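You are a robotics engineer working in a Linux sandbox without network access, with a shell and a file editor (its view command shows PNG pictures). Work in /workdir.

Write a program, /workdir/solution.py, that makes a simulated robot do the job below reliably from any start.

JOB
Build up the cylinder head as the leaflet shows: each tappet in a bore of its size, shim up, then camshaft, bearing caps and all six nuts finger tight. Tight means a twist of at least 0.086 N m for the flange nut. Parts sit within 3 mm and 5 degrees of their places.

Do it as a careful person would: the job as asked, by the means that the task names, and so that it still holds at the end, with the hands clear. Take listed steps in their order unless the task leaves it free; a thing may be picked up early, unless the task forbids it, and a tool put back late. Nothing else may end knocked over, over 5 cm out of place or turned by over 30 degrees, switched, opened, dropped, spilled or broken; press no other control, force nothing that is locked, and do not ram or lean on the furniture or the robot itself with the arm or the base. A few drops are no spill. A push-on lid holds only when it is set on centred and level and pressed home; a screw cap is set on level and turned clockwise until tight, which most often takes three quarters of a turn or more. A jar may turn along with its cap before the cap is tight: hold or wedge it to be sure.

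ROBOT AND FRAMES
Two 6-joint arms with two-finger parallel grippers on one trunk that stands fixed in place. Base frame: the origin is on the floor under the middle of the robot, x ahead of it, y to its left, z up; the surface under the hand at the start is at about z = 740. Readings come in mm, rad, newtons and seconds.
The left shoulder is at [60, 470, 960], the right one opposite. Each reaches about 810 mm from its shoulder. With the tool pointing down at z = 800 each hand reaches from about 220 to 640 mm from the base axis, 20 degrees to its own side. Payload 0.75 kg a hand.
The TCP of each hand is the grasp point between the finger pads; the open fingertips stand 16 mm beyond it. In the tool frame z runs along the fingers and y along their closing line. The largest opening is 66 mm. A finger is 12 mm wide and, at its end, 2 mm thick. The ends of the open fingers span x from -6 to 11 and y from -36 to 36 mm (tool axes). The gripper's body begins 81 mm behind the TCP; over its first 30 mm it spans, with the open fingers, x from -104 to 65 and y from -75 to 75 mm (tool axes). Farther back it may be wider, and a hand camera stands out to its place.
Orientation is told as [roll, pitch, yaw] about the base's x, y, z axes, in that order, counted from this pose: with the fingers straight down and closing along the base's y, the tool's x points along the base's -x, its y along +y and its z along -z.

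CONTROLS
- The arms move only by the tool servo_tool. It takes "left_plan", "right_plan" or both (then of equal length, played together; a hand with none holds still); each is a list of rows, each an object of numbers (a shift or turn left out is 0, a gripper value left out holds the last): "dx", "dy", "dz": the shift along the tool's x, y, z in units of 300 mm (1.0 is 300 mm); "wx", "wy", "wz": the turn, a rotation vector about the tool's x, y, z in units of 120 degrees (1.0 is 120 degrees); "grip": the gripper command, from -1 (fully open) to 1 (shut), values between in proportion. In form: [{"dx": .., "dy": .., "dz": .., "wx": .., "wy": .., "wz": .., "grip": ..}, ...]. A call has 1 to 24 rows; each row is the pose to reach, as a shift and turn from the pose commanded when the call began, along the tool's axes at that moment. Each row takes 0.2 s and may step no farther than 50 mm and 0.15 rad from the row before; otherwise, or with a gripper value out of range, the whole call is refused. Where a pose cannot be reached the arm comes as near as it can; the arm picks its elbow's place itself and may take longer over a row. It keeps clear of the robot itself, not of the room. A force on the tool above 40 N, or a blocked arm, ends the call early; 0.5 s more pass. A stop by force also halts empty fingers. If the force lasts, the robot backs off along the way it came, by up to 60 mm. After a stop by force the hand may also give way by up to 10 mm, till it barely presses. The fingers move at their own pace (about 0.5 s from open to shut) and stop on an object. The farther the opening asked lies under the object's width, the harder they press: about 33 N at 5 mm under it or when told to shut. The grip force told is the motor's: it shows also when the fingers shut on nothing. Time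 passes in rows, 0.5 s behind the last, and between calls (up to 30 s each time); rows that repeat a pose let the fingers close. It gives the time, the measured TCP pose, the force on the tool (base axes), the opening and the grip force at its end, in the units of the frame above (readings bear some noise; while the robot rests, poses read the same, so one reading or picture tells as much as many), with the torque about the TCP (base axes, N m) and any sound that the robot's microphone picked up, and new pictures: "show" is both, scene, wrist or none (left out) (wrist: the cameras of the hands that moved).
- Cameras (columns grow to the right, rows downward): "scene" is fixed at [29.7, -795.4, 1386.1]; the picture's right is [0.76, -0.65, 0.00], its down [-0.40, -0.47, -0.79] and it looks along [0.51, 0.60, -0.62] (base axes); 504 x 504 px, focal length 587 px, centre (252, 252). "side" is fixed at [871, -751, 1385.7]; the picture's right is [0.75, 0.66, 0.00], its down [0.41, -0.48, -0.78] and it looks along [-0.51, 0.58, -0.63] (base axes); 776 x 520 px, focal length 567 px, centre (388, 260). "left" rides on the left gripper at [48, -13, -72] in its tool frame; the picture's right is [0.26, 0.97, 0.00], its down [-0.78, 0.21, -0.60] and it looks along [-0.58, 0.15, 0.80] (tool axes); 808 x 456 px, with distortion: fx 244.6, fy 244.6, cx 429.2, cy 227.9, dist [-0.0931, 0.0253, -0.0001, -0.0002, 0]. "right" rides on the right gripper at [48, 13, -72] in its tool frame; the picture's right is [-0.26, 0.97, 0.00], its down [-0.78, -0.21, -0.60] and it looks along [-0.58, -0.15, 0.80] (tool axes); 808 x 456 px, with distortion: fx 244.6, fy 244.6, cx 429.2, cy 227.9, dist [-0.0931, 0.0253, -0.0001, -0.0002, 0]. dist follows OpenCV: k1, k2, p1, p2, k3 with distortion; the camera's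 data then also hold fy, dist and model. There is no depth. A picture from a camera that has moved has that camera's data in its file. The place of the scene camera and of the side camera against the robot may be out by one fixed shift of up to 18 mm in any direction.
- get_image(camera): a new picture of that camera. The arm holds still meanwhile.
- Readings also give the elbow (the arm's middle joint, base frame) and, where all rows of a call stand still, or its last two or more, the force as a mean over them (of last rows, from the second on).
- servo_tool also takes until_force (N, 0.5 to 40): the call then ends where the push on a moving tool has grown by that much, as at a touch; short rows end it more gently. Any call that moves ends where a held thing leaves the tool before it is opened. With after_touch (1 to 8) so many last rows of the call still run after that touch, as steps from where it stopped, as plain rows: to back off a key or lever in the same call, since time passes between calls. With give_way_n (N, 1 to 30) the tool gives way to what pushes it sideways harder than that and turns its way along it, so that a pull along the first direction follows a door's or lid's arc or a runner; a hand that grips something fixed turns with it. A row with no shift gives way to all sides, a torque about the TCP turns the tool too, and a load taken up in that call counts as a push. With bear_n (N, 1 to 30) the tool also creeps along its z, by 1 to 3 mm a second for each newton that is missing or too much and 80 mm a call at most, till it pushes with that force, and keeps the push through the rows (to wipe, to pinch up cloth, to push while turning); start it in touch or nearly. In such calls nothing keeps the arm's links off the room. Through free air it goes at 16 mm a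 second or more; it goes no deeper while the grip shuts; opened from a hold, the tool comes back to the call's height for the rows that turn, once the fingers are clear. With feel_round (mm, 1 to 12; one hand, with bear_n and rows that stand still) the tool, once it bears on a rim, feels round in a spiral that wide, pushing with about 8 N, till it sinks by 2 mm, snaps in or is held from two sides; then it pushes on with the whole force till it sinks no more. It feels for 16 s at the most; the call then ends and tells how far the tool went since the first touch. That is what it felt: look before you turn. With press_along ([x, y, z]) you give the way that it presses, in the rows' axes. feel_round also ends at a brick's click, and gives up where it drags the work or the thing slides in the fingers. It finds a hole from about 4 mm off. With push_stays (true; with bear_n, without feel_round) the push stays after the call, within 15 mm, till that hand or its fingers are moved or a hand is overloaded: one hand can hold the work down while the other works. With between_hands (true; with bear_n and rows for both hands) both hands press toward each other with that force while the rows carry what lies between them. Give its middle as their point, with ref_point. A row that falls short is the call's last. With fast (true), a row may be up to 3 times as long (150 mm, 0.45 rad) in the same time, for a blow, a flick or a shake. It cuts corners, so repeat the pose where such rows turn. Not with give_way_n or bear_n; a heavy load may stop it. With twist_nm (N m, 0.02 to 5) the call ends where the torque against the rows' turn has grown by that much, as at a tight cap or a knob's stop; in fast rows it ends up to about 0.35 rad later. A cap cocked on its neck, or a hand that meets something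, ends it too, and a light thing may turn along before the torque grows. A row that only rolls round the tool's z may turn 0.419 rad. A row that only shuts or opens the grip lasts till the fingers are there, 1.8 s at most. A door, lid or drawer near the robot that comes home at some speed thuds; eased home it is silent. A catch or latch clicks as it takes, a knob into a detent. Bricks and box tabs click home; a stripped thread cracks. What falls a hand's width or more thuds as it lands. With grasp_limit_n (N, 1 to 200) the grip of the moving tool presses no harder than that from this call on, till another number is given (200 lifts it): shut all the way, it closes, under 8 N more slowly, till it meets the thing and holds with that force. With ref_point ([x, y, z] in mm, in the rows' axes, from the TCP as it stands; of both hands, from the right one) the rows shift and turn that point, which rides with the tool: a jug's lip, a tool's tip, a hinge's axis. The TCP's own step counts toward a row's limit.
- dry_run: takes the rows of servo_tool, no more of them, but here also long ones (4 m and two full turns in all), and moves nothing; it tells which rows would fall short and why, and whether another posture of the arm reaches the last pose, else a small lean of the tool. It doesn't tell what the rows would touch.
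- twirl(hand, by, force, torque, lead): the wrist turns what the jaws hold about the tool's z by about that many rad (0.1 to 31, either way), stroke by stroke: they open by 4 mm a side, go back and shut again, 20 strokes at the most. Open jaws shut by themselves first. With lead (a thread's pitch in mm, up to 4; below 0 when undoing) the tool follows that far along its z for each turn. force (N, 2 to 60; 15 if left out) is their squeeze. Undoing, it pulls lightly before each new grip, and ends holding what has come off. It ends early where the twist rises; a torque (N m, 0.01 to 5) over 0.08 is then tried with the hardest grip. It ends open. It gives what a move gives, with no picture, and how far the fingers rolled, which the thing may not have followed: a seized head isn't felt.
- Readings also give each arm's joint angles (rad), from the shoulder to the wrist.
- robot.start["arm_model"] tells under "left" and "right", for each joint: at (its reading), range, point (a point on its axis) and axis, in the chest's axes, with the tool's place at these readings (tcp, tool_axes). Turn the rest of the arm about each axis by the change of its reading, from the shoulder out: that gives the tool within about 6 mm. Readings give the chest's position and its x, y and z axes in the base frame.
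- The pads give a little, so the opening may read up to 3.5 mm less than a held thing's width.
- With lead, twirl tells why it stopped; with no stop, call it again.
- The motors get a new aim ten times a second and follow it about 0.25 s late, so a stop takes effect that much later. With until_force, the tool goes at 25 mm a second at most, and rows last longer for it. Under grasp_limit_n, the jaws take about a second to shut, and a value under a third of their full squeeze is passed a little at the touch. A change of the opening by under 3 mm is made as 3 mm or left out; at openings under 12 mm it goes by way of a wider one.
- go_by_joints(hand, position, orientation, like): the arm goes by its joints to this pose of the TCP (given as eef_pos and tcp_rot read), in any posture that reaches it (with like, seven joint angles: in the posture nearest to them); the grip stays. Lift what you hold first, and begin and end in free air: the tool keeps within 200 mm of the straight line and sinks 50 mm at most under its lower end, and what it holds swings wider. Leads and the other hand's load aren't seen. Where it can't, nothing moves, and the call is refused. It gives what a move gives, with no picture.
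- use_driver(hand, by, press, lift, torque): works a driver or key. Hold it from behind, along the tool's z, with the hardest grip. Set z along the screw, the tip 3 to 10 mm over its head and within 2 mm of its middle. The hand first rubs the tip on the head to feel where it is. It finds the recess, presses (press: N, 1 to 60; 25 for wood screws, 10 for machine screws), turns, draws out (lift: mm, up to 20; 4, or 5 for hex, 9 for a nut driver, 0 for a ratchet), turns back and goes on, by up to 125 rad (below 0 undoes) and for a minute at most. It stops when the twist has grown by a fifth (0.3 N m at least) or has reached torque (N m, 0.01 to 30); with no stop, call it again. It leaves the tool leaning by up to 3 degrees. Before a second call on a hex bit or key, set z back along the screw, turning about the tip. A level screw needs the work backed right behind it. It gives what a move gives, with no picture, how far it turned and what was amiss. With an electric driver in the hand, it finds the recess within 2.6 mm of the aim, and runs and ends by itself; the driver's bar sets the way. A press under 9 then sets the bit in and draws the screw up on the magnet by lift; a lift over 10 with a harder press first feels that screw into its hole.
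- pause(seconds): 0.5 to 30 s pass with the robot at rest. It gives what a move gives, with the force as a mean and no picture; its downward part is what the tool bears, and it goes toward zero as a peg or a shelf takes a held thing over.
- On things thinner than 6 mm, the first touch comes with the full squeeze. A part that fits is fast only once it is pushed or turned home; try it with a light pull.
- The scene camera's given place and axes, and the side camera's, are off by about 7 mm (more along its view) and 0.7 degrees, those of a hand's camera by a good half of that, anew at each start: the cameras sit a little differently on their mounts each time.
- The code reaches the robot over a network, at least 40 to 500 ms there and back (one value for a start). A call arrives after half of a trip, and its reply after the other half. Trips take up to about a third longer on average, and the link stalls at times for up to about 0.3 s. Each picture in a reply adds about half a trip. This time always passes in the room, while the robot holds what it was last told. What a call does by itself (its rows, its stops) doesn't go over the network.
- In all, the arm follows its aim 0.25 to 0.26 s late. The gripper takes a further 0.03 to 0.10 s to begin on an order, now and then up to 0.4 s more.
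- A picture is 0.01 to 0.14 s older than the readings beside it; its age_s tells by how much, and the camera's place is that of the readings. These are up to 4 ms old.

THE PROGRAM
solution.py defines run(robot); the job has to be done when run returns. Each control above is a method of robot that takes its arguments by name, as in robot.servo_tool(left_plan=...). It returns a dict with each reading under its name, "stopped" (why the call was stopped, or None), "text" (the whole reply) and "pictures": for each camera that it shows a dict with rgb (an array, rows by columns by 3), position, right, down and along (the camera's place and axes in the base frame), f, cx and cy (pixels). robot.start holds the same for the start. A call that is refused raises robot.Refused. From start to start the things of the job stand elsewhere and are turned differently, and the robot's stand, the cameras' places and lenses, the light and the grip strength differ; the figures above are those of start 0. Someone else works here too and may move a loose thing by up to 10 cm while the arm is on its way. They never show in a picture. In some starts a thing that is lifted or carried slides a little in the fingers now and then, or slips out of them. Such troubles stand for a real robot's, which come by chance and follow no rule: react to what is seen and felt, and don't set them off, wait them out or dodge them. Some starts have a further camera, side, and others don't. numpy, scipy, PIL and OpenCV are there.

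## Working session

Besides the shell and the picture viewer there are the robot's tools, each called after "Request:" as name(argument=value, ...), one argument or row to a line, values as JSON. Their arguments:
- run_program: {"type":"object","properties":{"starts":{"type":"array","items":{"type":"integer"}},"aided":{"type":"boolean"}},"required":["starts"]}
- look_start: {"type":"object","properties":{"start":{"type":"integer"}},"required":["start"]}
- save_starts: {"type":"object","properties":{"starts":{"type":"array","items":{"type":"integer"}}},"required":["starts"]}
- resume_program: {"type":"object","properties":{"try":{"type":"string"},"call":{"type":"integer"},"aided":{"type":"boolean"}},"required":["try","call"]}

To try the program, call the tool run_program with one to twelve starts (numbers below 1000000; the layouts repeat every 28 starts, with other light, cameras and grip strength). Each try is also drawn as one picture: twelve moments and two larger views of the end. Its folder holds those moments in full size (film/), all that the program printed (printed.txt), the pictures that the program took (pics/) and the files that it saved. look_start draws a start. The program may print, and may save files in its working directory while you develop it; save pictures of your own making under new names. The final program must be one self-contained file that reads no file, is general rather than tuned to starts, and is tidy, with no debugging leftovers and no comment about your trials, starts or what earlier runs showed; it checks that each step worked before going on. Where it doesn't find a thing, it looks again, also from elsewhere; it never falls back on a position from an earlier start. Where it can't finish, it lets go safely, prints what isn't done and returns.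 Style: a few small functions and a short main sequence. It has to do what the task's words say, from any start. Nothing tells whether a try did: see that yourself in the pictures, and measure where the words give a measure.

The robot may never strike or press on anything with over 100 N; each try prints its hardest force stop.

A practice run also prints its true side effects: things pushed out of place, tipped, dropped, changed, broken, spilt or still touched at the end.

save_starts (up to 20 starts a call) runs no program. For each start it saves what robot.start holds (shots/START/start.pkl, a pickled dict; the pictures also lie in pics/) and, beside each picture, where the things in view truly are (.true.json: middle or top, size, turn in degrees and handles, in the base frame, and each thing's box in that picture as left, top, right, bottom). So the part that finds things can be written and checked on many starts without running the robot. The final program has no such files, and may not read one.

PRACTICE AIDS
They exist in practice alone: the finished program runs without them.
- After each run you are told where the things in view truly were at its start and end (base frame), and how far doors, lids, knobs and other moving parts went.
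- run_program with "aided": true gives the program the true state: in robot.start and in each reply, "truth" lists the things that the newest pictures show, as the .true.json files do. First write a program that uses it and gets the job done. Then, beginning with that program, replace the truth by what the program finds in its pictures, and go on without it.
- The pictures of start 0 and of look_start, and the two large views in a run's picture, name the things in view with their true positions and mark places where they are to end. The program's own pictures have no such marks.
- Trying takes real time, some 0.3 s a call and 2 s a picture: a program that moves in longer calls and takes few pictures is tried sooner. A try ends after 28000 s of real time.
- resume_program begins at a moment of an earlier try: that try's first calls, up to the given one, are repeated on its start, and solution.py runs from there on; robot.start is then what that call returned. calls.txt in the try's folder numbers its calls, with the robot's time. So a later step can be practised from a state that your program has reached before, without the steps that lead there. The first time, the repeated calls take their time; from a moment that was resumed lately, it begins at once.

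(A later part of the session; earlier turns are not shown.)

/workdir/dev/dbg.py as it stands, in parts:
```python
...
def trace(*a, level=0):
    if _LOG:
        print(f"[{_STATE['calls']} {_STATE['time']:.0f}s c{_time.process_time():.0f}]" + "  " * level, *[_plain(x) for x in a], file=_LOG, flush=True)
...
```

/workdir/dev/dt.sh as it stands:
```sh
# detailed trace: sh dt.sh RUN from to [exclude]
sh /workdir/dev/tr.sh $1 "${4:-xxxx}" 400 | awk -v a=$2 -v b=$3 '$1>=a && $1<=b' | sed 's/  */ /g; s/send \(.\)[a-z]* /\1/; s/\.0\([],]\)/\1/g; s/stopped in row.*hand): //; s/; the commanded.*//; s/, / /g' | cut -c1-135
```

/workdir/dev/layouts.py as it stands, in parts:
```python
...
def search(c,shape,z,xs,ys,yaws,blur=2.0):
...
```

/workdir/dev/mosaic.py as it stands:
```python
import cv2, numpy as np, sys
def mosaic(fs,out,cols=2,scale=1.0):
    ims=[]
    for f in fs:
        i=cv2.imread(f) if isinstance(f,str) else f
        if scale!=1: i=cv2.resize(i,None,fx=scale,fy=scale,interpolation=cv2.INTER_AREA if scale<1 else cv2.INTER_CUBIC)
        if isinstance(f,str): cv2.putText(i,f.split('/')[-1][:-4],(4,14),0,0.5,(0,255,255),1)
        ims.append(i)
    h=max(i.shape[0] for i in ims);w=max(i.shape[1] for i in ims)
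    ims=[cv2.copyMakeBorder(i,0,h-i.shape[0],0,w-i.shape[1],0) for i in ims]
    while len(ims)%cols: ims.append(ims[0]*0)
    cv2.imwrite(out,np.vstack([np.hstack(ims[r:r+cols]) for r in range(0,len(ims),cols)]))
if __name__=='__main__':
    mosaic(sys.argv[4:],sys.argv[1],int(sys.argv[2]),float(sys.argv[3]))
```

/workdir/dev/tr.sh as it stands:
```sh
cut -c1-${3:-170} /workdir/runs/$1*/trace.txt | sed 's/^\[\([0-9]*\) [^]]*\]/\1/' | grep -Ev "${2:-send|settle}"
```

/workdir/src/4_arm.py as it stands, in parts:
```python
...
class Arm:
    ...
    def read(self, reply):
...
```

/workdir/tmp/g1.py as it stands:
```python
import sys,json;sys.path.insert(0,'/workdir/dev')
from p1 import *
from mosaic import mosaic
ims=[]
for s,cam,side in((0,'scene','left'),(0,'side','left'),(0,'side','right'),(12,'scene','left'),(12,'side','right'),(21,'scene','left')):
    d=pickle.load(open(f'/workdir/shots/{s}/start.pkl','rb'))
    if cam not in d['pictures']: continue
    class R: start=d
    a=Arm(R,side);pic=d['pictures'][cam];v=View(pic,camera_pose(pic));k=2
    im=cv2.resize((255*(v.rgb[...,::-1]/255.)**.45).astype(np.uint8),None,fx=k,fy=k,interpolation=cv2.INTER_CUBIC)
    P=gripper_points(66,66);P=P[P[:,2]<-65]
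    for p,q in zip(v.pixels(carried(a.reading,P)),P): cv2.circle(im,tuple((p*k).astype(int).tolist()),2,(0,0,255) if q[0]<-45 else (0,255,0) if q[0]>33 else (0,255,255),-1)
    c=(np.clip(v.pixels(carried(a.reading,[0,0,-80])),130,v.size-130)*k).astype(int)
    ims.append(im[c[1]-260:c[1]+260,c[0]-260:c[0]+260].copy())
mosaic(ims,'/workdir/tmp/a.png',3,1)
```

```bash
cd /workdir && sh dev/dt.sh 039_start111 815 890 "^[0-9]* *(send|cross|centre|lower |head )" | head -70
```

```text
816 inspect (55 0.86) [0.5 1.4 -9.7 -0.5 -0.6 0.7] TRUE [623 -10 868] yaw -110.0 tilt 0 off [ 0.3 4.6 -1.2]
816 SAVED seat11 816
816 PLAN flange nut [579.7 -294.7 740.7] right 2.82 tilt 15 
822 locate (165 0.91) [-0 -0.1 2.9 -0.7 -0 1.4]
825 locate (139 0.76) [-0 -0.2 -0.5 -0.1 -0.2 0.6]
831 locate (133 0.72) [0 -0.2 -0.1 0.2 0 -0.3]
831 grasp error [0.1 -0.2 -0.2 -1.1 0.4 -1.2] TRUE [576 -298 750] yaw -78.0 tilt 0 off [ 3.1 3.3 -1.7]
832 shut 12.2 13
834 in hand (113 0.82) [-0.5 1.4 0.1 2.2 0 1.5] w 12.2 lean 1.54 TRUE [579 -297 787] yaw -79.0 tilt 0 off [ 1.2 3.1 -2.9]
834 STOP relay [450.9 -39.3 751] lean 0.0 0 hand 15.03 15.0
838 in hand (107 0.77) [-0.6 1.1 0.6 1.9 -0 2] w 12.2 lean 1.04 TRUE [449 -45 780] yaw -40.0 tilt 2 off [ 0.3 2.5 -2.5]
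840 in hand (104 0.76) [-0.6 1.9 0.6 2.3 0.1 1.3] w 12.2 lean 1.34 TRUE [452 -41 769] yaw -41.0 tilt 1 off [ 0.3 2.6 -1.4]
845 in hand (85 0.79) [-0.8 0.4 0.6 1.5 -0.1 2.6] w 12.2 lean 1.11 TRUE [451 -42 758] yaw -41.0 tilt 2 off [ 0.1 2.4 -2.4]
845 lowered [-0.7 0.8 -0.3 -1 -0.8 -0.5]
847 PLAN flange nut [450.2 -40.4 750.5] left 1.6 tilt -30 
852 locate (39 0.65) [0 -0 -1.3 0.6 -1 -0.7]
855 locate (39 0.6) [-0 -0 -10 -0.1 0.9 -2.4]
855 TROUBLE the flange nut has turned
856 PLAN flange nut [450.5 -40 747.5] left inf tilt 0 
856 LOST flange nut [450.5 -40 747.5] TRUE [451 -43 758] yaw -41.0 tilt 0 off [-0.5 3. -4.5]
856 TROUBLE no way to bring the flange nut to its place
866 found flange nut (39 0.59) 5.1 [455.5 -39.3 746.7] 176.69 TRUE [451 -43 758] yaw -41.0 tilt 0 off [ 4.5 3.7 -11.3]
868 LOST flange nut [455.9 -39.2 752.7] TRUE [451 -43 758] yaw -41.0 tilt 0 off [ 4.5 3.7 -11.3]
869 IDENTIFIED (44 0.68) 7.46 [454.4 -36.7 749.9] 4.54 TRUE [451 -43 758] yaw -41.0 tilt 0 off [ 3.4 6.3 -8.1]
869 PLAN flange nut [454.6 -36.3 744] left inf tilt 0 
869 LOST flange nut [454.6 -36.3 744] TRUE [451 -43 758] yaw -41.0 tilt 0 off [ 3.4 6.3 -8.1]
869 TROUBLE no way to bring the flange nut to its place
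872 found flange nut (80 0.67) 17.38 [393.6 81.7 877.1] 109.2 TRUE [451 -43 758] yaw -41.0 tilt 0 off [-57.4 124.7 119.1]
875 LOST flange nut [387.9 81.7 879.1] TRUE [451 -43 758] yaw -41.0 tilt 0 off [-57.4 124.7 119.1]
876 NOT IDENTIFIED
883 found flange nut (39 0.59) 8.09 [459.5 -38.7 747] 177.15 TRUE [451 -43 758] yaw -41.0 tilt 0 off [ 8.5 4.3 -11. ]
886 LOST flange nut [459.8 -38.7 753] TRUE [451 -43 758] yaw -41.0 tilt 0 off [ 8.5 4.3 -11. ]
887 IDENTIFIED (42 0.64) 6.88 [454 -37.3 750.3] 2.91 TRUE [451 -43 758] yaw -41.0 tilt 0 off [ 3. 5.7 -7.7]
887 PLAN flange nut [454.3 -37.2 744.3] left inf tilt 0 
887 LOST flange nut [454.3 -37.2 744.3] TRUE [451 -43 758] yaw -41.0 tilt 0 off [ 3. 5.7 -7.7]
887 TROUBLE no way to bring the flange nut to its place
```

```bash
cd /workdir && cat dev/sheet.py dev/vw.py; cat src/3_vision.py
```

```text
import sys,glob; sys.path.insert(0,'/workdir/dev')
from core import *
def sheet(run,calls,out,k=3,half=70,draw=True):
    ims=[]
    for v in kept('/tmp/store/'+run,min(calls),max(calls)):
        d=v.info
        if d['call'] in calls and d['kind']:
            K=KIND[d['kind']];F=d['frame']
            im=drawn(v,[(K.shape,F)] if draw else [],k,(carried(F,(K.shape.low+K.shape.high)/2),half));cv2.putText(im,'%s %d'%(d['tag'],d['call']),(5,15),0,.5,(0,255,255));ims.append(im)
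    while len(ims)%3: ims.append(ims[0]*0)
    cv2.imwrite(out,np.vstack([np.hstack(ims[i:i+3]) for i in range(0,len(ims),3)]))
if __name__=='__main__': sheet(sys.argv[1],eval(sys.argv[2]),'/workdir/tmp/z.png',*map(eval,sys.argv[3:]))
import sys
from core import *
# vw.py RUN calls... : full hand views with head + part overlay
run=sys.argv[1];calls=list(map(int,sys.argv[2:]));ims=[]
for v in kept('/tmp/store/'+run,min(calls),max(calls)):
    d=v.info
    if d['call'] in calls:
        im=drawn(v,[(KIND[d['kind']].shape,d['frame'])] if d['kind'] else [],1);cv2.putText(im,'%s %d'%(d['tag'],d['call']),(5,15),0,.5,(0,255,255));ims.append(im)
        S=Scene([],d['head']);P=gripper_points(d['opening'],d['opening']);W=carried(d['tool'],P);g=HEAD.distance(carried(inverse(d['head']),W));k=g.argmin()
        print(d['call'],'gap to head',g[k].round(1),'tool pt',P[k].round(1),'head pt',carried(inverse(d['head']),W[k]).round(1))
if len(ims)%2 and len(ims)>1: ims.append(ims[0]*0)
cv2.imwrite('/workdir/tmp/z.png',np.vstack([np.hstack(ims[i:i+2]) for i in range(0,len(ims),2)]))

# ---------------------------------------------------------------- vision

STANDING, SEATED = [0.004, 0.004, 0.2, 8, 8, 2], [0.03, 0.03, 0.1, 3, 3, 5]
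LOOSE, FALLEN, IN_HAND = [0.1, 0.1, 0.1, 6, 6, 6], [0.1, 0.1, 0.2, 8, 8, 3], [0.02, 0.04, 0.02, 2, 0.7, 2]


class View:
    """A picture with its camera's pose and the things (shape, pose) that may block its sight."""

    def __init__(self, picture, camera, blinds=()):
        self.rgb, self.camera, self.blinds = picture["rgb"], camera, list(blinds)
        self.focal = np.array([picture["f"], picture.get("fy", picture["f"])])
        self.centre = np.array([picture["cx"], picture["cy"]]) - 0.5
        self.lens = picture.get("dist", np.zeros(5))
        self.size = np.array(self.rgb.shape[1::-1])
        self.cache, self.at_hand = {}, False

    def pixels(self, points):
        """Where points of the base frame appear; far outside if they are out of sight."""
        local = carried(inverse(self.camera), points)
        flat = local[..., :2] / np.maximum(local[..., 2:], 1)
        square = (flat ** 2).sum(-1, keepdims=True)
        flat = flat * (1 + square * (self.lens[0] + square * self.lens[1]))
        return np.where((local[..., 2:] > 15) & (square < 4.4), flat * self.focal + self.centre, -99)

    def grey(self, colour):
        if colour not in self.cache:
            self.cache[colour] = cv2.GaussianBlur(colour(self.rgb.astype(np.float32)), (0, 0), 0.6)
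        return self.cache[colour]

    def slopes(self, colour, blur):
        """The way in which the picture gets brighter, with strong edges all counted alike."""
        if (colour, blur) not in self.cache:
            grey = cv2.GaussianBlur(self.grey(colour), (0, 0), blur)
            slopes = np.dstack([cv2.Sobel(grey, -1, 1, 0), cv2.Sobel(grey, -1, 0, 1)]) * (blur / 3.2)
            slopes /= length(slopes)[..., None] + 25
            self.cache[colour, blur] = np.pad(slopes[1:-1, 1:-1], ((1, 1), (1, 1), (0, 0)))
        return self.cache[colour, blur]

    def shows(self, points, own=None):
        """Which points are in the picture and not behind anything but their own shape."""
        pixels = self.pixels(points)
        seen = ((pixels > 3) & (pixels < self.size - 4)).all(1)
        for shape, frame in self.blinds:
            local = carried(inverse(frame), np.r_[points[seen], self.camera[None, :3, 3]])
            if shape is not own and np.all((local.max(0) > shape.low) & (local.min(0) < shape.high)):
                seen[seen] = ~shape.hides(local[:-1], local[-1], 0.5)
        return seen

    def is_bare(self, spot):
        """Whether the top round this point is in sight and shows no edge."""
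        patch = spot + np.mgrid[-45:46:2, -45:46:2, :1].reshape(3, -1).T
        if not self.shows(patch[::9]).all():
            return False
        slopes = cv2.remap(self.slopes(brightness, 1.5), self.pixels(patch)[None].astype(np.float32), None, cv2.INTER_LINEAR)
        return length(slopes).max() < 0.3

    def edges(self, shape, frame, blind=True):
        """The visible samples: points, pixels, the way to the brighter side, and whether that is known."""
        eye = carried(inverse(frame), self.camera[:3, 3])
        rows = shape.samples(eye)
        rays = unit(eye - rows[:, :3])
        facing = (rays * rows[:, 9:12]).sum(1)
        mirrored = (2 * facing[:, None] * rows[:, 9:12] - rays) @ frame[2, :3]
        dull = (np.abs(rows[:, 12]) == SHINY) & (mirrored < 0.08)
        rows[dull, 12] = 0
        keen = shape.dull and (self.at_hand or shape.dull is not shape.colour and abs(frame[2, 2]) < 0.5)
        rows = rows[(facing > 0.08) & (~dull | bool(keen))]
        if shape.colour is not not_black:
            rows = rows[~shape.hides(rows[:, :3], eye)]
        if blind:
            rows = rows[self.shows(carried(frame, rows[:, :3]), shape)]
        pixels, along, inward = (self.pixels(carried(frame, rows[:, :3] + 0.1 * step))
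                                 for step in (0, rows[:, 3:6], rows[:, 6:9]))
        normals = unit((along - pixels)[:, ::-1] * [-1, 1])
        flipped = ((inward - pixels) * normals).sum(1) * np.where(rows[:, 12] < 0, -1, 1) < 0
        return rows[:, :3], pixels, np.where(flipped[:, None], -normals, normals), rows[:, 12] != 0


def seek(grey, pixels, normals, signed, reach):
    """How far along its normal each sample's edge lies in the picture, and how strong it is."""
    steps = np.arange(-reach - 1, reach + 1.01, 0.5)
    profile = 0
    for aside in (-1, 0, 1):
        spots = (pixels + aside * normals[:, ::-1] * [-1, 1])[:, None] + steps[:, None] * normals[:, None]
        profile += cv2.remap(grey, spots.astype(np.float32), None, cv2.INTER_LINEAR, borderMode=cv2.BORDER_REPLICATE) / 3
    rise = profile[:, 2:] - profile[:, :-2]
    rise = np.where(signed[:, None], rise, np.abs(rise))
    before, middle, after, steps = rise[:, :-2], rise[:, 1:-1], rise[:, 2:], steps[2:-2]
    peaks = (middle >= after) & (middle > before) & (middle > 4)
    merit = peaks * np.sqrt(np.abs(middle)) * np.exp(-0.7 * (steps / reach) ** 2)
    top = np.arange(len(pixels)), merit.argmax(1)
    bend = np.minimum(before[top] - 2 * middle[top] + after[top], -1e-6)
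    return steps[top[1]] + np.clip((before[top] - after[top]) / bend, -1, 1) / 4, middle[top] * peaks[top]


class Match(namedtuple("Match", "count share frame grade")):
    """How many of a shape's visible samples, and what share of them, lie on edges in this pose.

    The grade also weighs how strong these edges are and how exactly they are met.
    """

    @property
    def score(self):
        return self.count * self.share

    @property
    def evidence(self):
        """By how many the count exceeds what chance would give."""
        return self.count * (1 - 0.35 / max(self.share, 0.01))


def best(matches):
    return max(matches, key=lambda match: match.score)


def fit(sights, guess, spread, reaches=(6, 4, 3, 2, 2), pivot=np.eye(4)):
    """Moves a pose till the edges lie on those of the pictures; sights are pairs (view, shape).

    spread tells how far it may turn about and shift along the pivot's axes, which ride with the shape.
    A seventh unknown takes up how far blur lets all bright faces bleed into the dark.
    """
    start, drift, stiffness = guess @ pivot, np.zeros(7), np.diag(0.5 / np.square([*spread, 0.15]))
    for reach in reaches:
        frames = start @ [from_six(drift[:6] + way) for way in np.eye(7, 6, -1) * 1e-4] @ inverse(pivot)
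        rows = []
        for view, shape in sights:
            points, pixels, normals, signed = view.edges(shape, frames[0])
            if len(points) < 8:
                return Match(0, 0.0, guess, -np.inf)
            found = seek(view.grey(shape.colour), pixels, normals, signed, reach)
            if shape.dull:
                found = np.where(signed, found, seek(view.grey(shape.dull), pixels, normals, signed, reach))
            rates = ((view.pixels(carried(frames[1:], points)) - pixels) * normals).sum(2) * 1e4
            rows.append(np.r_[found, rates, [signed]])
        (gaps, strength), rates = np.split(np.hstack(rows), [2])
        step = np.zeros(7)
        for _ in range(6):
            trusted = rates * np.minimum(strength / 20, 1) / (1 + ((gaps - step @ rates) * 4 / reach) ** 2)
            step = np.linalg.solve(trusted @ rates.T + stiffness, trusted @ gaps - stiffness @ drift)
        drift[:6] += step[:6]
    gaps = gaps - step @ rates
    found, grades = (strength > 6) & (np.abs(gaps) < 1), strength / (strength + 25) * np.exp(-2 * gaps ** 2)
    frame = from_six(to_six(start @ from_six(drift[:6]) @ inverse(pivot)))
    return Match(found.sum(), found.mean(), frame, (grades - 0.2).sum())


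def sweep(view, shape, frames, span, step, spread, tries):
    """Shifts these poses over a level grid and fits the shape where it matches best; the best comes first."""
    ticks = np.arange(-span, span + 0.1, step)
    grid = np.stack(np.meshgrid(ticks, ticks, [0]), -1)[:, :, 0]
    pitch = step * view.focal[0] / length(frames[0][:3, 3] - view.camera[:3, 3])
    slopes, merits = view.slopes(shape.colour, round(np.clip(0.6 * pitch, 1, 3), 1)), []
    for frame in frames:
        points, _, normals, signed = view.edges(shape, frame, blind=False)
        chosen = np.flatnonzero(signed)[::1 + signed.sum() // 64]
        merit = np.zeros(grid.shape[:2])
        for point, normal in zip(carried(frame, points[chosen]), normals[chosen]):
            rise = cv2.remap(slopes, view.pixels(point + grid).astype(np.float32), None, cv2.INTER_LINEAR) @ normal
            merit += rise * np.abs(rise) / len(chosen)
        merits.append(merit)
    merit, which = np.max(merits, axis=0), np.argmax(merits, axis=0)
    peaks = np.argwhere((merit >= cv2.dilate(merit, np.ones((5, 5)))) & (merit > 0))
    peaks = sorted(map(tuple, peaks), key=lambda peak: -merit[peak])[:tries]
    reaches = (int(1.5 * pitch) + 3, 4, 3, 2, 2)
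    guesses = [shift(grid[peak]) @ frames[which[peak]] for peak in peaks] or frames[:1]
    matches = [fit([(view, shape)], guess, spread, reaches, pose(guess[:3, :3].T, shape.middle)) for guess in guesses]
    return sorted(matches, key=lambda match: -match.score)


def refind(view, shape, guesses, spread, unlikely=()):
    """Finds a thing close to one of the guesses; a tipped or an unlikely pose counts only if it matches clearly better."""
    pivot = pose(guesses[0][:3, :3].T, shape.middle)
    plain = best([fit([(view, shape)], guess, spread, pivot=pivot) for guess in guesses]
                 + sweep(view, shape, guesses, 9, 1.5, spread, 2))
    if plain.share > 0.85:
        return plain
    tips = [turn(tilt * DEG * turn(way * DEG * Z)[:3, 0]) for tilt in (0, 10, 20, 30) for way in range(0, 360, 30)]
    other = best([fit([(view, shape)], guess, spread, pivot=pivot) for guess in unlikely]
                 + sweep(view, shape, guesses[0] @ pivot @ tips[11:] @ inverse(pivot), 12, 1.5, LOOSE, 4))
    return other if other.score > 1.25 * plain.score else plain


def find_in_hand(view, shape, guess, spread, pivot):
    """Finds a part that may have slid between the pads, or turned about their closing line (the pivot's y)."""
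    plain = best(fit([(view, shape)], guess, spread, reaches, pivot) for reaches in ((2, 2, 2), (4, 3, 2, 2), (8, 5, 3, 2)))
    turns = [turn(angle * DEG * Y) for angle in range(-48, 49, 4)]
    rough = sweep(view, shape, guess @ pivot @ turns @ inverse(pivot), 10.5, 1.5, LOOSE, 4)[0]
    slip = from_six(to_six(inverse(guess @ pivot) @ rough.frame @ pivot) * [0, 1, 0, 1, 0, 1])
    slid = fit([(view, shape)], guess @ pivot @ slip @ inverse(pivot), spread, pivot=pivot)
    return slid if slid.score > 1.15 * plain.score else plain
```

```bash
cd /workdir && dev/py sheet.py 039_start87 "(657,659,660,670,672,673,699,702,707)" 4 45; sh dev/dt.sh 039_start87 640 700 "^[0-9]* *(cross|send)" | head -70
```

```text
640 head (119 0.91) [0 -0.2 0.1 0.6 -0.2 -0.2]
640 in hand (78 0.82) [-0.4 1.7 -0.2 0.2 -0.3 0.1] w 12.2 lean 0.74 TRUE [523 -110 876] yaw 90.0 tilt 0 off [-4.2 -0.8 -0.8]
640 lowered [0.2 -0.6 0.2 -0.2 0.1 2.7]
642 head (115 0.88) [0 -0.2 0.1 0.5 0.1 0.1]
642 in hand (70 0.69) [-1.1 -1.1 0.2 -0 -0.2 -0] w 12.2 lean 2.38 TRUE [520 -111 884] yaw 91.0 tilt 1 off [-4.2 -1. 0.6]
642 centre [-0.2 -0.6 2.8]
643 head (114 0.87) [-0 -0.2 0.1 0.5 0.1 0.1]
643 in hand (65 0.64) [-1.4 -1.8 0.3 -0 -0.2 -0.2] w 12.2 lean 3.11 TRUE [520 -111 884] yaw 91.0 tilt 1 off [-3.8 -0.9 0.6]
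643 centre [-0.1 -0.6 2.7]
643 lower [-0.1 -0.6 11.1] strain -3.4
644 lower [-0.2 1.5 12.6] strain 2.56
645 lower [-0.3 0.8 11.8] strain 4.07
646 lower [-0.3 0 9.6] strain 2.52
647 lower [-0 0.4 8] strain 0.0
648 lower [0 0.5 8] strain 4.29
649 lower [0.6 -0.1 7.2] strain 3.69
650 lower [1.1 0.3 6.7] strain 3.18
651 lower [1.2 0.1 6.8] strain 6.28
652 lower [1.4 -0.3 6.5] strain 5.38
653 lower [1.5 -0.3 6.4] strain 7.42
654 lower [1.5 -0.3 6.4] strain 9.75
655 lower [1.7 -0.2 6.4] strain 12.53
656 lower [2 -0.4 4.8] strain 13.34
657 head (116 0.88) [0.1 -0.2 0.1 0.2 0.1 -0.1]
657 in hand (82 0.85) [-1.5 0.3 0.4 0.2 -0.2 -0.1] w 12.2 lean 1.61 TRUE [523 -110 878] yaw 90.0 tilt 1 off [-4.4 -1.6 0.1]
657 lowered [0.6 -1.4 0.2 0.1 0.7 5]
659 head (118 0.92) [0.1 -0.2 0.1 0.4 0.2 0.1]
659 in hand (76 0.75) [-1.6 -0.3 0.7 0 -0.2 0.1] w 12.2 lean 0.44 TRUE [525 -111 884] yaw 89.0 tilt 2 off [-4.2 -1.2 0.3]
659 centre [0.7 -0.8 2.8]
660 head (117 0.91) [0.1 -0.2 0.1 0.4 0.2 0.1]
660 in hand (78 0.77) [-1.6 -0.5 0.9 0.1 -0.2 0] w 12.2 lean 0.56 TRUE [525 -111 884] yaw 89.0 tilt 2 off [-4.1 -1.2 0.6]
660 centre [0.7 -0.9 2.8]
661 centre [-0 1.2 2.4]
662 centre [-0.1 0.5 0.1]
662 lower [-0.1 0.5 8.5] strain 0.0
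663 lower [-0.2 0 7.4] strain 2.31
664 lower [0.2 0.8 6.6] strain 2.33
665 lower [0.2 0.8 6.4] strain 4.98
666 lower [0.2 0.9 6.4] strain 6.94
667 lower [-0.8 0.3 2.1] strain 7.2
668 lower [-0.6 0.5 1.8] strain 10.74
669 lower [-0.6 0.5 1.8] strain 13.64
670 head (125 0.89) [0.1 -0.2 0.1 0.8 0 -0.4]
670 in hand (93 0.68) [-0.8 -7.2 0.3 -0.3 -0.5 1.2] w 12.2 lean 6.73 TRUE [523 -110 876] yaw 89.0 tilt 0 off [-3.3 -0.8 -0.8]
670 lowered [-2.8 6.2 -0.7 -2 -0.4 3.6]
672 head (137 0.89) [0 -0.1 0.2 0.3 0.2 -0.3]
672 in hand (54 0.5) [-0.4 -2.1 1.3 -0.3 -0.2 2.3] w 12.2 lean 5.13 TRUE [521 -108 886] yaw 89.0 tilt 3 off [-2.7 -1.5 1. ]
672 centre [-0.8 0.2 6.7]
673 head (136 0.88) [0 -0.1 0.2 0.2 0.1 -0.3]
673 in hand (46 0.46) [-0.4 -2 1.8 -0.6 -0.5 3] w 12.2 lean 5.26 TRUE [521 -108 886] yaw 89.0 tilt 4 off [-2.9 -1.2 2.1]
673 centre [-0.8 0 7.5]
674 centre [0.6 0.5 5.6]
675 centre [0.9 0.3 2.7]
676 centre [1.1 0.4 2.6]
677 centre [1.3 0.5 2.6]
678 lower [1.3 0.6 10.9] strain 0.0
679 lower [1.5 0.5 11] strain 0.0
680 lower [1.5 0.6 11] strain 0.0
681 lower [1.4 0.6 11] strain 0.0
682 lower [1.4 0.6 11] strain 0.0
683 lower [1.3 0.7 11] strain 0.0
684 lower [1.3 0.7 11.1] strain 0.0
685 lower [1 0.8 10.8] strain 0.0
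686 lower [1 0.8 10.9] strain 0.0
687 lower [1.1 0.9 10.9] strain 0.0
688 lower [1 0.9 10.8] strain 0.0
689 lower [0.9 0.8 10.8] strain 0.0
690 lower [0.9 0.8 10.8] strain 0.0
691 lower [0.9 0.8 10.8] strain 0.0
692 lower [0.9 0.8 10.8] strain 0.0
```

View /workdir/tmp/z.png

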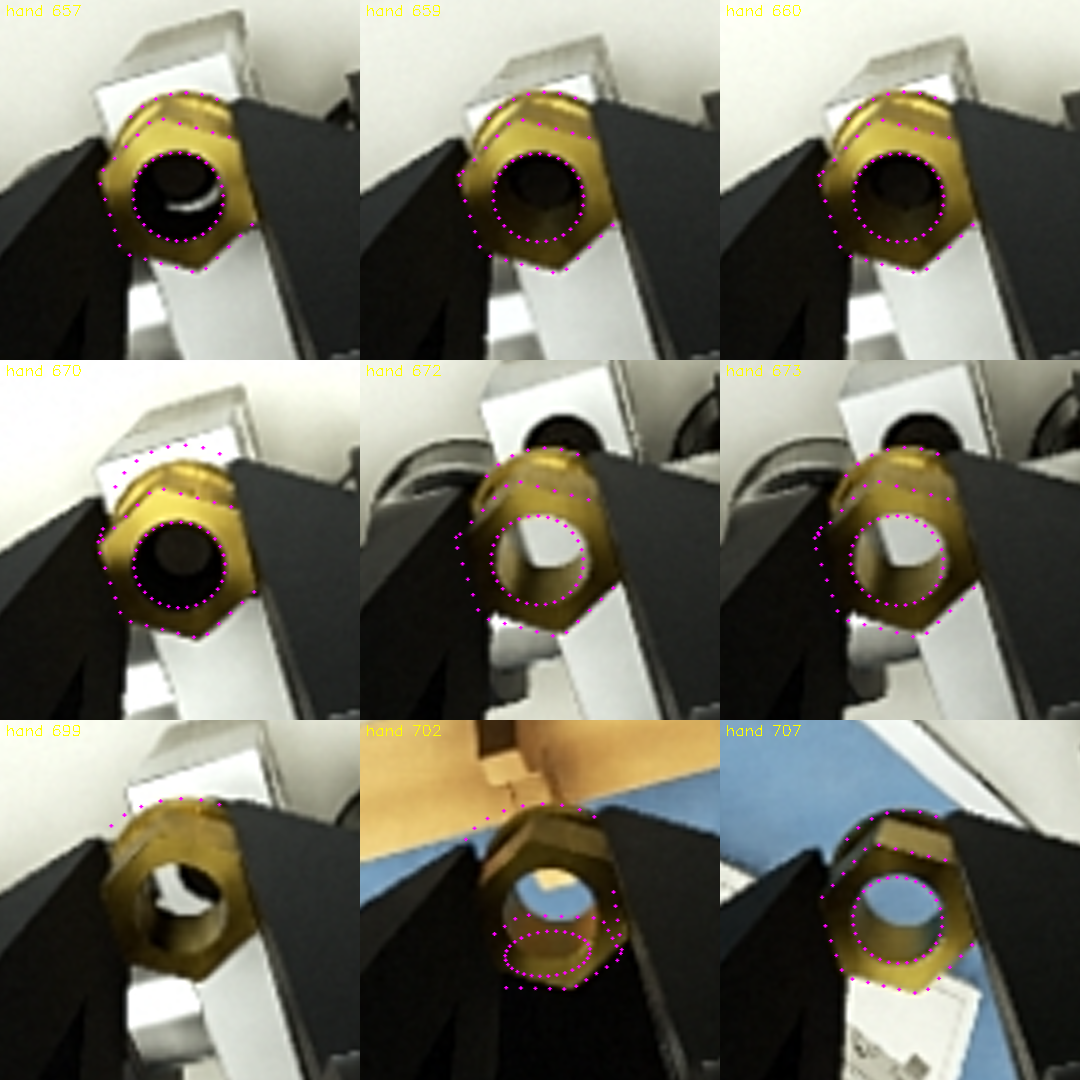

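```bash
cd /workdir && cat > tmp/a.py <<'E'
import re,glob,numpy as np,collections
R=collections.defaultdict(list)
for f in sorted(glob.glob('/workdir/runs/03[569]*/trace.txt')):
    L=open(f).read().splitlines();kind=None
    for i,l in enumerate(L):
        if ' PLAN ' in l: kind=l.split(' PLAN ')[1][:6]
        if ' STOP ' in l: st=l.split(' STOP ')[1][:4]
        if 'lowered' in l and kind=='flange' and st=='seat':
            m=re.search(r'TRUE \[([^\]]*)\]',L[i-1]);t=[float(x) for x in m.group(1).replace(',',' ').split()]
            d=[float(x) for x in re.search(r'lowered \[([^\]]*)\]',l).group(1).replace(',',' ').split()]
            j=i
            while ' lower ' not in L[j]: j-=1
            lo=[float(x) for x in re.search(r'lower \[([^\]]*)\]',L[j]).group(1).replace(',',' ').split()]
            R[t[2]].append((d[5],lo[2],np.hypot(d[3],d[4]),f.split('/')[3][1:].replace('_start','/')+':'+l.split()[0][1:]))
for z in sorted(R):
    a=np.array([r[:3] for r in R[z]]);print(z,len(a),'lowered',np.percentile(a[:,0],[0,5,50,95,100]).round(1),'arm',np.percentile(a[:,1],[0,5,50,95,100]).round(1),'xy',np.percentile(a[:,2],[0,50,95,100]).round(1))
    if z>876: print('   ',[(r[0],r[1],round(float(r[2]),1),r[3]) for r in R[z]])
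    else: print('   ',[(r[0],r[1],round(float(r[2]),1),r[3]) for r in R[z] if r[0]>2.4])
E
dev/py ../tmp/a.py
```

```text
Traceback (most recent call last):
  File "/workdir/dev/../tmp/a.py", line 9, in <module>
    m=re.search(r'TRUE \[([^\]]*)\]',L[i-1]);t=[float(x) for x in m.group(1).replace(',',' ').split()]
                                                                  ^^^^^^^
AttributeError: 'NoneType' object has no attribute 'group'
```

```bash
cd /workdir && sed -i "s/if 'lowered' in l and kind=='flange' and st=='seat':/if 'lowered' in l and kind=='flange' and st=='seat' and 'TRUE [' in L[i-1]:/" tmp/a.py && dev/py ../tmp/a.py
```

```text
876.0 138 lowered [-0.8 -0.2  1.   3.3 11.5] arm [-1.1 -0.2  0.8  3.1  9.5] xy [0.  0.6 2.3 4.4]
    [(3.1, 3.1, 0.3, '36/57:774'), (2.5, 2.1, 0.4, '36/57:1096'), (2.9, 2.7, 0.6, '36/72:798'), (2.8, 2.6, 0.7, '36/72:816'), (3.4, 3.1, 0.7, '36/72:873'), (11.5, 9.5, 3.5, '36/72:1056'), (11.2, 9.4, 3.8, '36/72:1090'), (11.3, 9.4, 4.4, '36/72:1106'), (11.1, 9.2, 3.7, '36/72:1140'), (2.6, 3.0, 0.0, '36/79:633'), (2.7, 2.0, 0.1, '36/79:664'), (2.6, 2.1, 0.1, '36/79:679'), (3.0, 2.2, 0.4, '39/85:673'), (2.5, 2.8, 0.3, '39/85:686'), (3.1, 3.3, 0.6, '39/85:918'), (3.3, 3.1, 0.5, '39/85:945'), (4.3, 2.6, 1.8, '39/85:960'), (3.1, 3.0, 0.7, '39/85:989'), (2.5, 2.4, 0.5, '39/85:1128'), (2.7, 1.8, 0.2, '39/87:640'), (3.6, 1.8, 2.0, '39/87:670')]
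877.0 2 lowered [0.8 0.9 1.5 2.2 2.3] arm [0.3 0.3 0.4 0.6 0.6] xy [0.4 0.4 0.4 0.4]
    [(0.8, 0.6, 0.4, '36/74:1016'), (2.3, 0.3, 0.4, '39/103:941')]
878.0 1 lowered [5. 5. 5. 5. 5.] arm [4.8 4.8 4.8 4.8 4.8] xy [0.7 0.7 0.7 0.7]
    [(5.0, 4.8, 0.7, '39/87:657')]
879.0 1 lowered [2.7 2.7 2.7 2.7 2.7] arm [3.8 3.8 3.8 3.8 3.8] xy [0.6 0.6 0.6 0.6]
    [(2.7, 3.8, 0.6, '39/105:1003')]
880.0 4 lowered [5.3 5.4 6.4 6.9 7. ] arm [5.1 5.1 5.6 7.2 7.4] xy [0.5 1.6 2.2 2.2]
    [(5.3, 5.4, 2.2, '36/70:1103'), (6.3, 5.8, 0.5, '36/70:1717'), (7.0, 7.4, 1.1, '36/72:898'), (6.6, 5.1, 2.2, '39/85:1008')]
881.0 3 lowered [ 6.1  6.2  7.5 10.3 10.6] arm [ 6.   6.1  7.1 10.5 10.9] xy [1.6 2.5 4.  4.2]
    [(6.1, 6.0, 1.6, '36/70:1077'), (7.5, 7.1, 2.5, '36/79:712'), (10.6, 10.9, 4.2, '39/87:699')]
882.0 6 lowered [ 6.6  7.2  8.9 14.8 16.7] arm [ 6.6  6.9  8.3 13.4 14.9] xy [1.9 2.8 4.8 5.2]
    [(6.6, 6.6, 2.2, '36/70:1088'), (8.8, 7.9, 5.2, '36/72:923'), (9.0, 8.2, 3.0, '36/72:1023'), (16.7, 14.9, 2.6, '36/72:1173'), (8.8, 8.4, 1.9, '36/79:642'), (9.0, 8.9, 3.4, '36/79:691')]
883.0 1 lowered [8.9 8.9 8.9 8.9 8.9] arm [9.6 9.6 9.6 9.6 9.6] xy [2.2 2.2 2.2 2.2]
    [(8.9, 9.6, 2.2, '36/72:990')]
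885.0 2 lowered [11.8 11.8 12.2 12.6 12.6] arm [12.7 12.7 12.7 12.7 12.7] xy [1.8 2.5 3.1 3.2]
    [(11.8, 12.7, 3.2, '36/72:845'), (12.6, 12.7, 1.8, '36/72:959')]
887.0 1 lowered [11.7 11.7 11.7 11.7 11.7] arm [11.7 11.7 11.7 11.7 11.7] xy [0.4 0.4 0.4 0.4]
    [(11.7, 11.7, 0.4, '36/79:913')]
889.0 1 lowered [14.3 14.3 14.3 14.3 14.3] arm [14.3 14.3 14.3 14.3 14.3] xy [1.4 1.4 1.4 1.4]
    [(14.3, 14.3, 1.4, '36/70:1081')]
893.0 1 lowered [17.7 17.7 17.7 17.7 17.7] arm [17.8 17.8 17.8 17.8 17.8] xy [0.3 0.3 0.3 0.3]
    [(17.7, 17.8, 0.3, '36/68:1211')]
```

```bash
cd /workdir && cat > tmp/a.py <<'E'
import re,glob,numpy as np,collections
R=collections.defaultdict(list)
num=lambda s:[float(x) for x in s.replace(',',' ').split()]
for f in sorted(glob.glob('/workdir/runs/03[69]*/trace.txt')):
    L=open(f).read().splitlines();kind=None
    for i,l in enumerate(L):
        if ' PLAN ' in l: kind=l.split(' PLAN ')[1][:5]
        if ' inspect ' in l and 'TRUE [' in l:
            t=num(re.search(r'TRUE \[([^\]]*)\]',l).group(1))
            m=re.search(r'inspect \(([^)]*)\) \[([^\]]*)\]',l);s=num(m.group(1));d=num(m.group(2))
            R[kind,t[2]].append((d[5],np.hypot(d[3],d[4]),np.hypot(d[0],d[1]),s[1],f.split('/')[3][1:].replace('_start','/')+':'+l.split()[0][1:]))
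for z in sorted(R):
    a=np.array([r[:4] for r in R[z]]);P=lambda k:np.percentile(a[:,k],[0,5,50,95,100] if len(a)>5 else [0,100]).round(2 if k==3 else 1);print(z,len(a),'h',P(0),'xy',P(1)[-2:],'tilt',P(2)[-2:],'share',P(3)[:2],[r[4] for r in R[z]] if len(a)<4 else '')
E
dev/py ../tmp/a.py; dev/py sheet.py 039_start111 "(840,845,852,855,869,887)" 4 45
```

```text
('beari', 853.0) 67 h [-1.8 -0.7  0.4  1.7  2.6] xy [1.7 2.8] tilt [0.8 4.2] share [0.57 0.67] 
('camsh', 842.0) 45 h [-0.7 -0.3  0.3  0.7  0.9] xy [0.8 0.9] tilt [ 93.8 124.9] share [0.5  0.59] 
('flang', 868.0) 129 h [-0.7 -0.4  0.3  1.7  4.4] xy [1.5 3.3] tilt [ 3.  11.6] share [0.64 0.73] 
('flang', 873.0) 1 h [3.4 3.4] xy [0.7 0.7] tilt [0.5 0.5] share [0.75 0.75] ['36/57:1349']
('flang', 876.0) 240 h [ 4.6  5.6  7.7  8.7 10.3] xy [1.1 1.6] tilt [2.3 3.4] share [0.81 0.87] 
('large', 811.0) 69 h [-2.  -1.4 -0.5 -0.1  0.4] xy [1.1 1.9] tilt [0.7 3.7] share [0.78 0.82] 
('large', 819.0) 1 h [8.1 8.1] xy [0.9 0.9] tilt [8.8 8.8] share [0.74 0.74] ['36/70:232']
('large', 820.0) 1 h [8.7 8.7] xy [0.7 0.7] tilt [9.4 9.4] share [0.97 0.97] ['36/68:77']
('large', 821.0) 2 h [6.7 8.3] xy [1.6 2.9] tilt [ 9.5 11.7] share [0.74 0.97] ['36/67:113', '36/67:125']
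('small', 811.0) 69 h [-2.4 -1.  -0.5  0.2  0.6] xy [1.  1.4] tilt [0.8 1. ] share [0.73 0.77] 
('small', 821.0) 1 h [11.3 11.3] xy [3.4 3.4] tilt [15.2 15.2] share [0.88 0.88] ['36/68:369']
```

View /workdir/tmp/z.png

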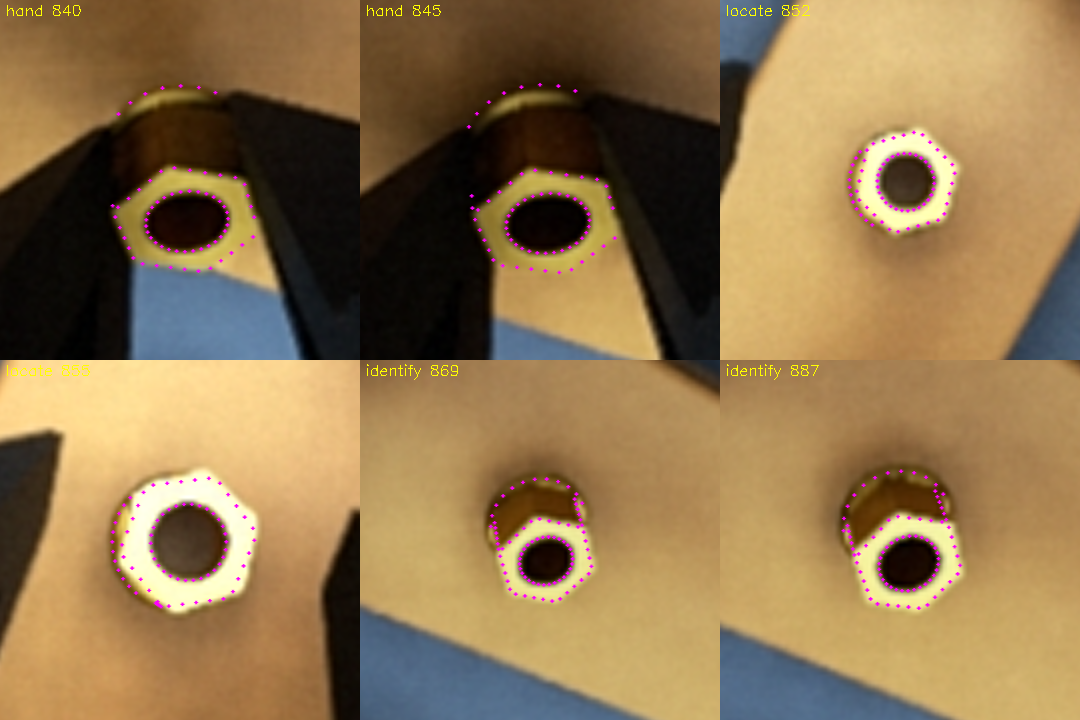

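```bash
cd /workdir && cat > tmp/a.py <<'E'
import re,glob,numpy as np,collections
num=lambda s:[float(x) for x in s.replace(',',' ').split()]
for f in sorted(glob.glob('/workdir/runs/03[569]*/trace.txt')):
    L=open(f).read().splitlines();on=False;out=''
    for i,l in enumerate(L):
        if ' PLAN ' in l:
            on=False
            if 'flange' in l:
                p=num(re.search(r'nut \[([^\]]*)\]',l).group(1))
                if 747<p[2]<820 and 'inf' not in l and 'FALLEN' not in l and any('STOP relay' in x for x in L[max(i-60,0):i]): on=True;out+='\n  %s %s %s:'%(l.split()[0][1:],'deck' if p[2]>800 else 'wood',' '.join(l.split(']')[-1].split()))
        if on and ' locate ' in l:
            m=re.search(r'locate \(([^)]*)\) \[([^\]]*)\]',l);s=num(m.group(1));d=num(m.group(2));out+=' (%d %.2f y%.0f z%.1f)'%(*s,d[2],d[5])
        if on and ' shut ' in l: out+=' shut '+l.split()[-2];on=False
    if out: print(f.split('/')[3],out)
E
dev/py ../tmp/a.py; cat dev/g1.py
```

```text
035_start63 
  760 wood left 1.16 tilt 20: (66 0.79 y2 z-0.8) (63 0.75 y-1 z-0.4) (63 0.75 y1 z0.3) shut 12.4
035_start77 
  745 wood left 1.85 tilt 40: (56 0.78 y2 z-0.2) (42 0.58 y-1 z0.2) (45 0.54 y-5 z0.6) shut 12.2
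  880 wood left 1.48 tilt 25: (59 0.70 y3 z-0.5) (46 0.64 y-0 z0.2) (44 0.52 y-1 z-0.2) shut 12.5
  1219 wood left 1.28 tilt 20:
  1235 wood left 1.31 tilt 20: (66 0.79 y2 z-1.5) (47 0.65 y1 z0.1) (46 0.64 y-2 z0.0) shut 12.2
036_start68 
  900 wood left 1.6 tilt 30: (66 0.86 y1 z1.3) (62 0.74 y-0 z0.0) (49 0.58 y-0 z0.1) shut 12.5
  1227 wood left 1.32 tilt 20:
036_start81 
  763 wood left 1.68 tilt 35: (73 0.87 y1 z-1.0) (61 0.73 y1 z-0.3) (47 0.64 y2 z0.9) shut 13.7
  778 wood left 1.68 tilt 35:
  1066 wood left 1.4 tilt 25: (67 0.80 y2 z1.2) (46 0.55 y1 z-0.6) (45 0.54 y-0 z-0.1) shut 12.2
039_start105 
  753 wood left 1.48 tilt 25: (121 0.66 y-4 z2.2) (125 0.68 y2 z-1.5) (122 0.66 y2 z0.0) shut 12.3
  1126 wood left 1.28 tilt 20: (150 0.70 y-3 z0.4) (131 0.71 y1 z-0.6) (119 0.65 y2 z-0.7) shut 12.3
039_start111 
  847 wood left 1.6 tilt -30: (39 0.65 y-1 z-0.7) (39 0.60 y-10 z-2.4)
039_start91 
  839 wood left 1.16 tilt 20: (109 0.61 y-4 z-1.3) (91 0.59 y-1 z0.2) (116 0.75 y2 z-0.2) shut 12.4
from core import *
import glob,pickle,os,sys
def takes(name,pat='036'):
    f='/tmp/store/take_%s_%s.pkl'%(name,pat)
    if os.path.exists(f): return pickle.load(open(f,'rb'))
    D=[]
    for run in sorted(glob.glob('/tmp/store/%s*'%pat)):
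        V=[v for v in kept(run) if v.info['kind'] and name in v.info['kind']]
        for i in range(3,len(V)):
            if [v.info['tag'] for v in V[i-3:i+1]]==['locate']*3+['hand']:
                for v in V[i-3:i+1]:
                    d=v.info;v.blinds=[b for b in v.blinds if not np.allclose(b[1],d['guess']) and length(b[1][:3,3]-d['guess'][:3,3])<150]
                    t=min([t for t in d['truth'] or [] if t['name']==d['kind']] or [None],key=lambda t:t and length(t['centre']-d['guess'][:3,3]));d['truth']=t;d['parts']=None
                D.append((run[-2:],V[i-3:i+1]))
    pickle.dump(D,open(f,'wb'));return D
def test(D,name,step,verbose=0):
    E=[]
    for run,V in D:
        K=KIND[V[0].info['kind']];p=Part(K,V[0].info['guess']);st={}
        for k,v in enumerate(V[:3]):
            m=step(v,p,k,st);v.cache={}
            if m.share>.45 and m.count>15: p.frame=m.frame
        a=carried(inverse(V[2].info['tool']),p.middle);b=carried(inverse(V[3].info['tool'])@V[3].info['frame'],K.shape.middle)
        t=V[2].info['truth'];per=360/len(K.spins);dy=(np.degrees(heading(p.frame))-t['yaw']+per/2)%per-per/2 if t else 0
        E.append((int(run),V[3].info['call'],180-np.degrees(lean(V[2].info['tool'])),*(a-b)[::2],m.share,dy))
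    E=np.array(E)
    print(name,' '.join('| t<%d n%d x %.1f±%.1f z %.1f±%.1f max %.1f sh %.2f yaw %.1f±%.1f'%(hi,len(e),e[:,3].mean(),e[:,3].std(),e[:,4].mean(),e[:,4].std(),length(e[:,3:5]).max(),e[:,5].min(),e[:,6].mean(),e[:,6].std()) for lo,hi in((0,17),(17,32),(32,90)) for e in [E[(E[:,2]>=lo)&(E[:,2]<hi)]] if len(e)),flush=True)
    if verbose: print(E[length(E[:,3:5])>3.5])
def plain(v,p,k,st): v.at_hand=False;return refind(v,p.kind.shape,[p.frame],p.spread(STANDING))
def dull(v,p,k,st): v.at_hand=True;return refind(v,p.kind.shape,[p.frame],p.spread(STANDING))
def tri(reg,base=plain):
    def step(v,p,k,st):
        m=base(v,p,k,st);pt=carried(m.frame,p.kind.shape.middle);ray=unit(pt-v.camera[:3,3])
        if k==0: st.update(pt=pt,ray=ray);return m
        ac,gap=np.cross(ray,st['ray']),np.cross(st['pt']-pt,st['ray'])
        return m._replace(frame=shift(np.clip(ac@gap/(ac@ac+reg),-5,5)*ray)@m.frame)
    return step
if __name__=='__main__':
    D=takes(sys.argv[1])
    for n,s in(('plain',plain),('dull',dull),('tri.07',tri(.07)),('tri.02',tri(.02)),('tridull',tri(.07,dull))): test(D,n,s)
```

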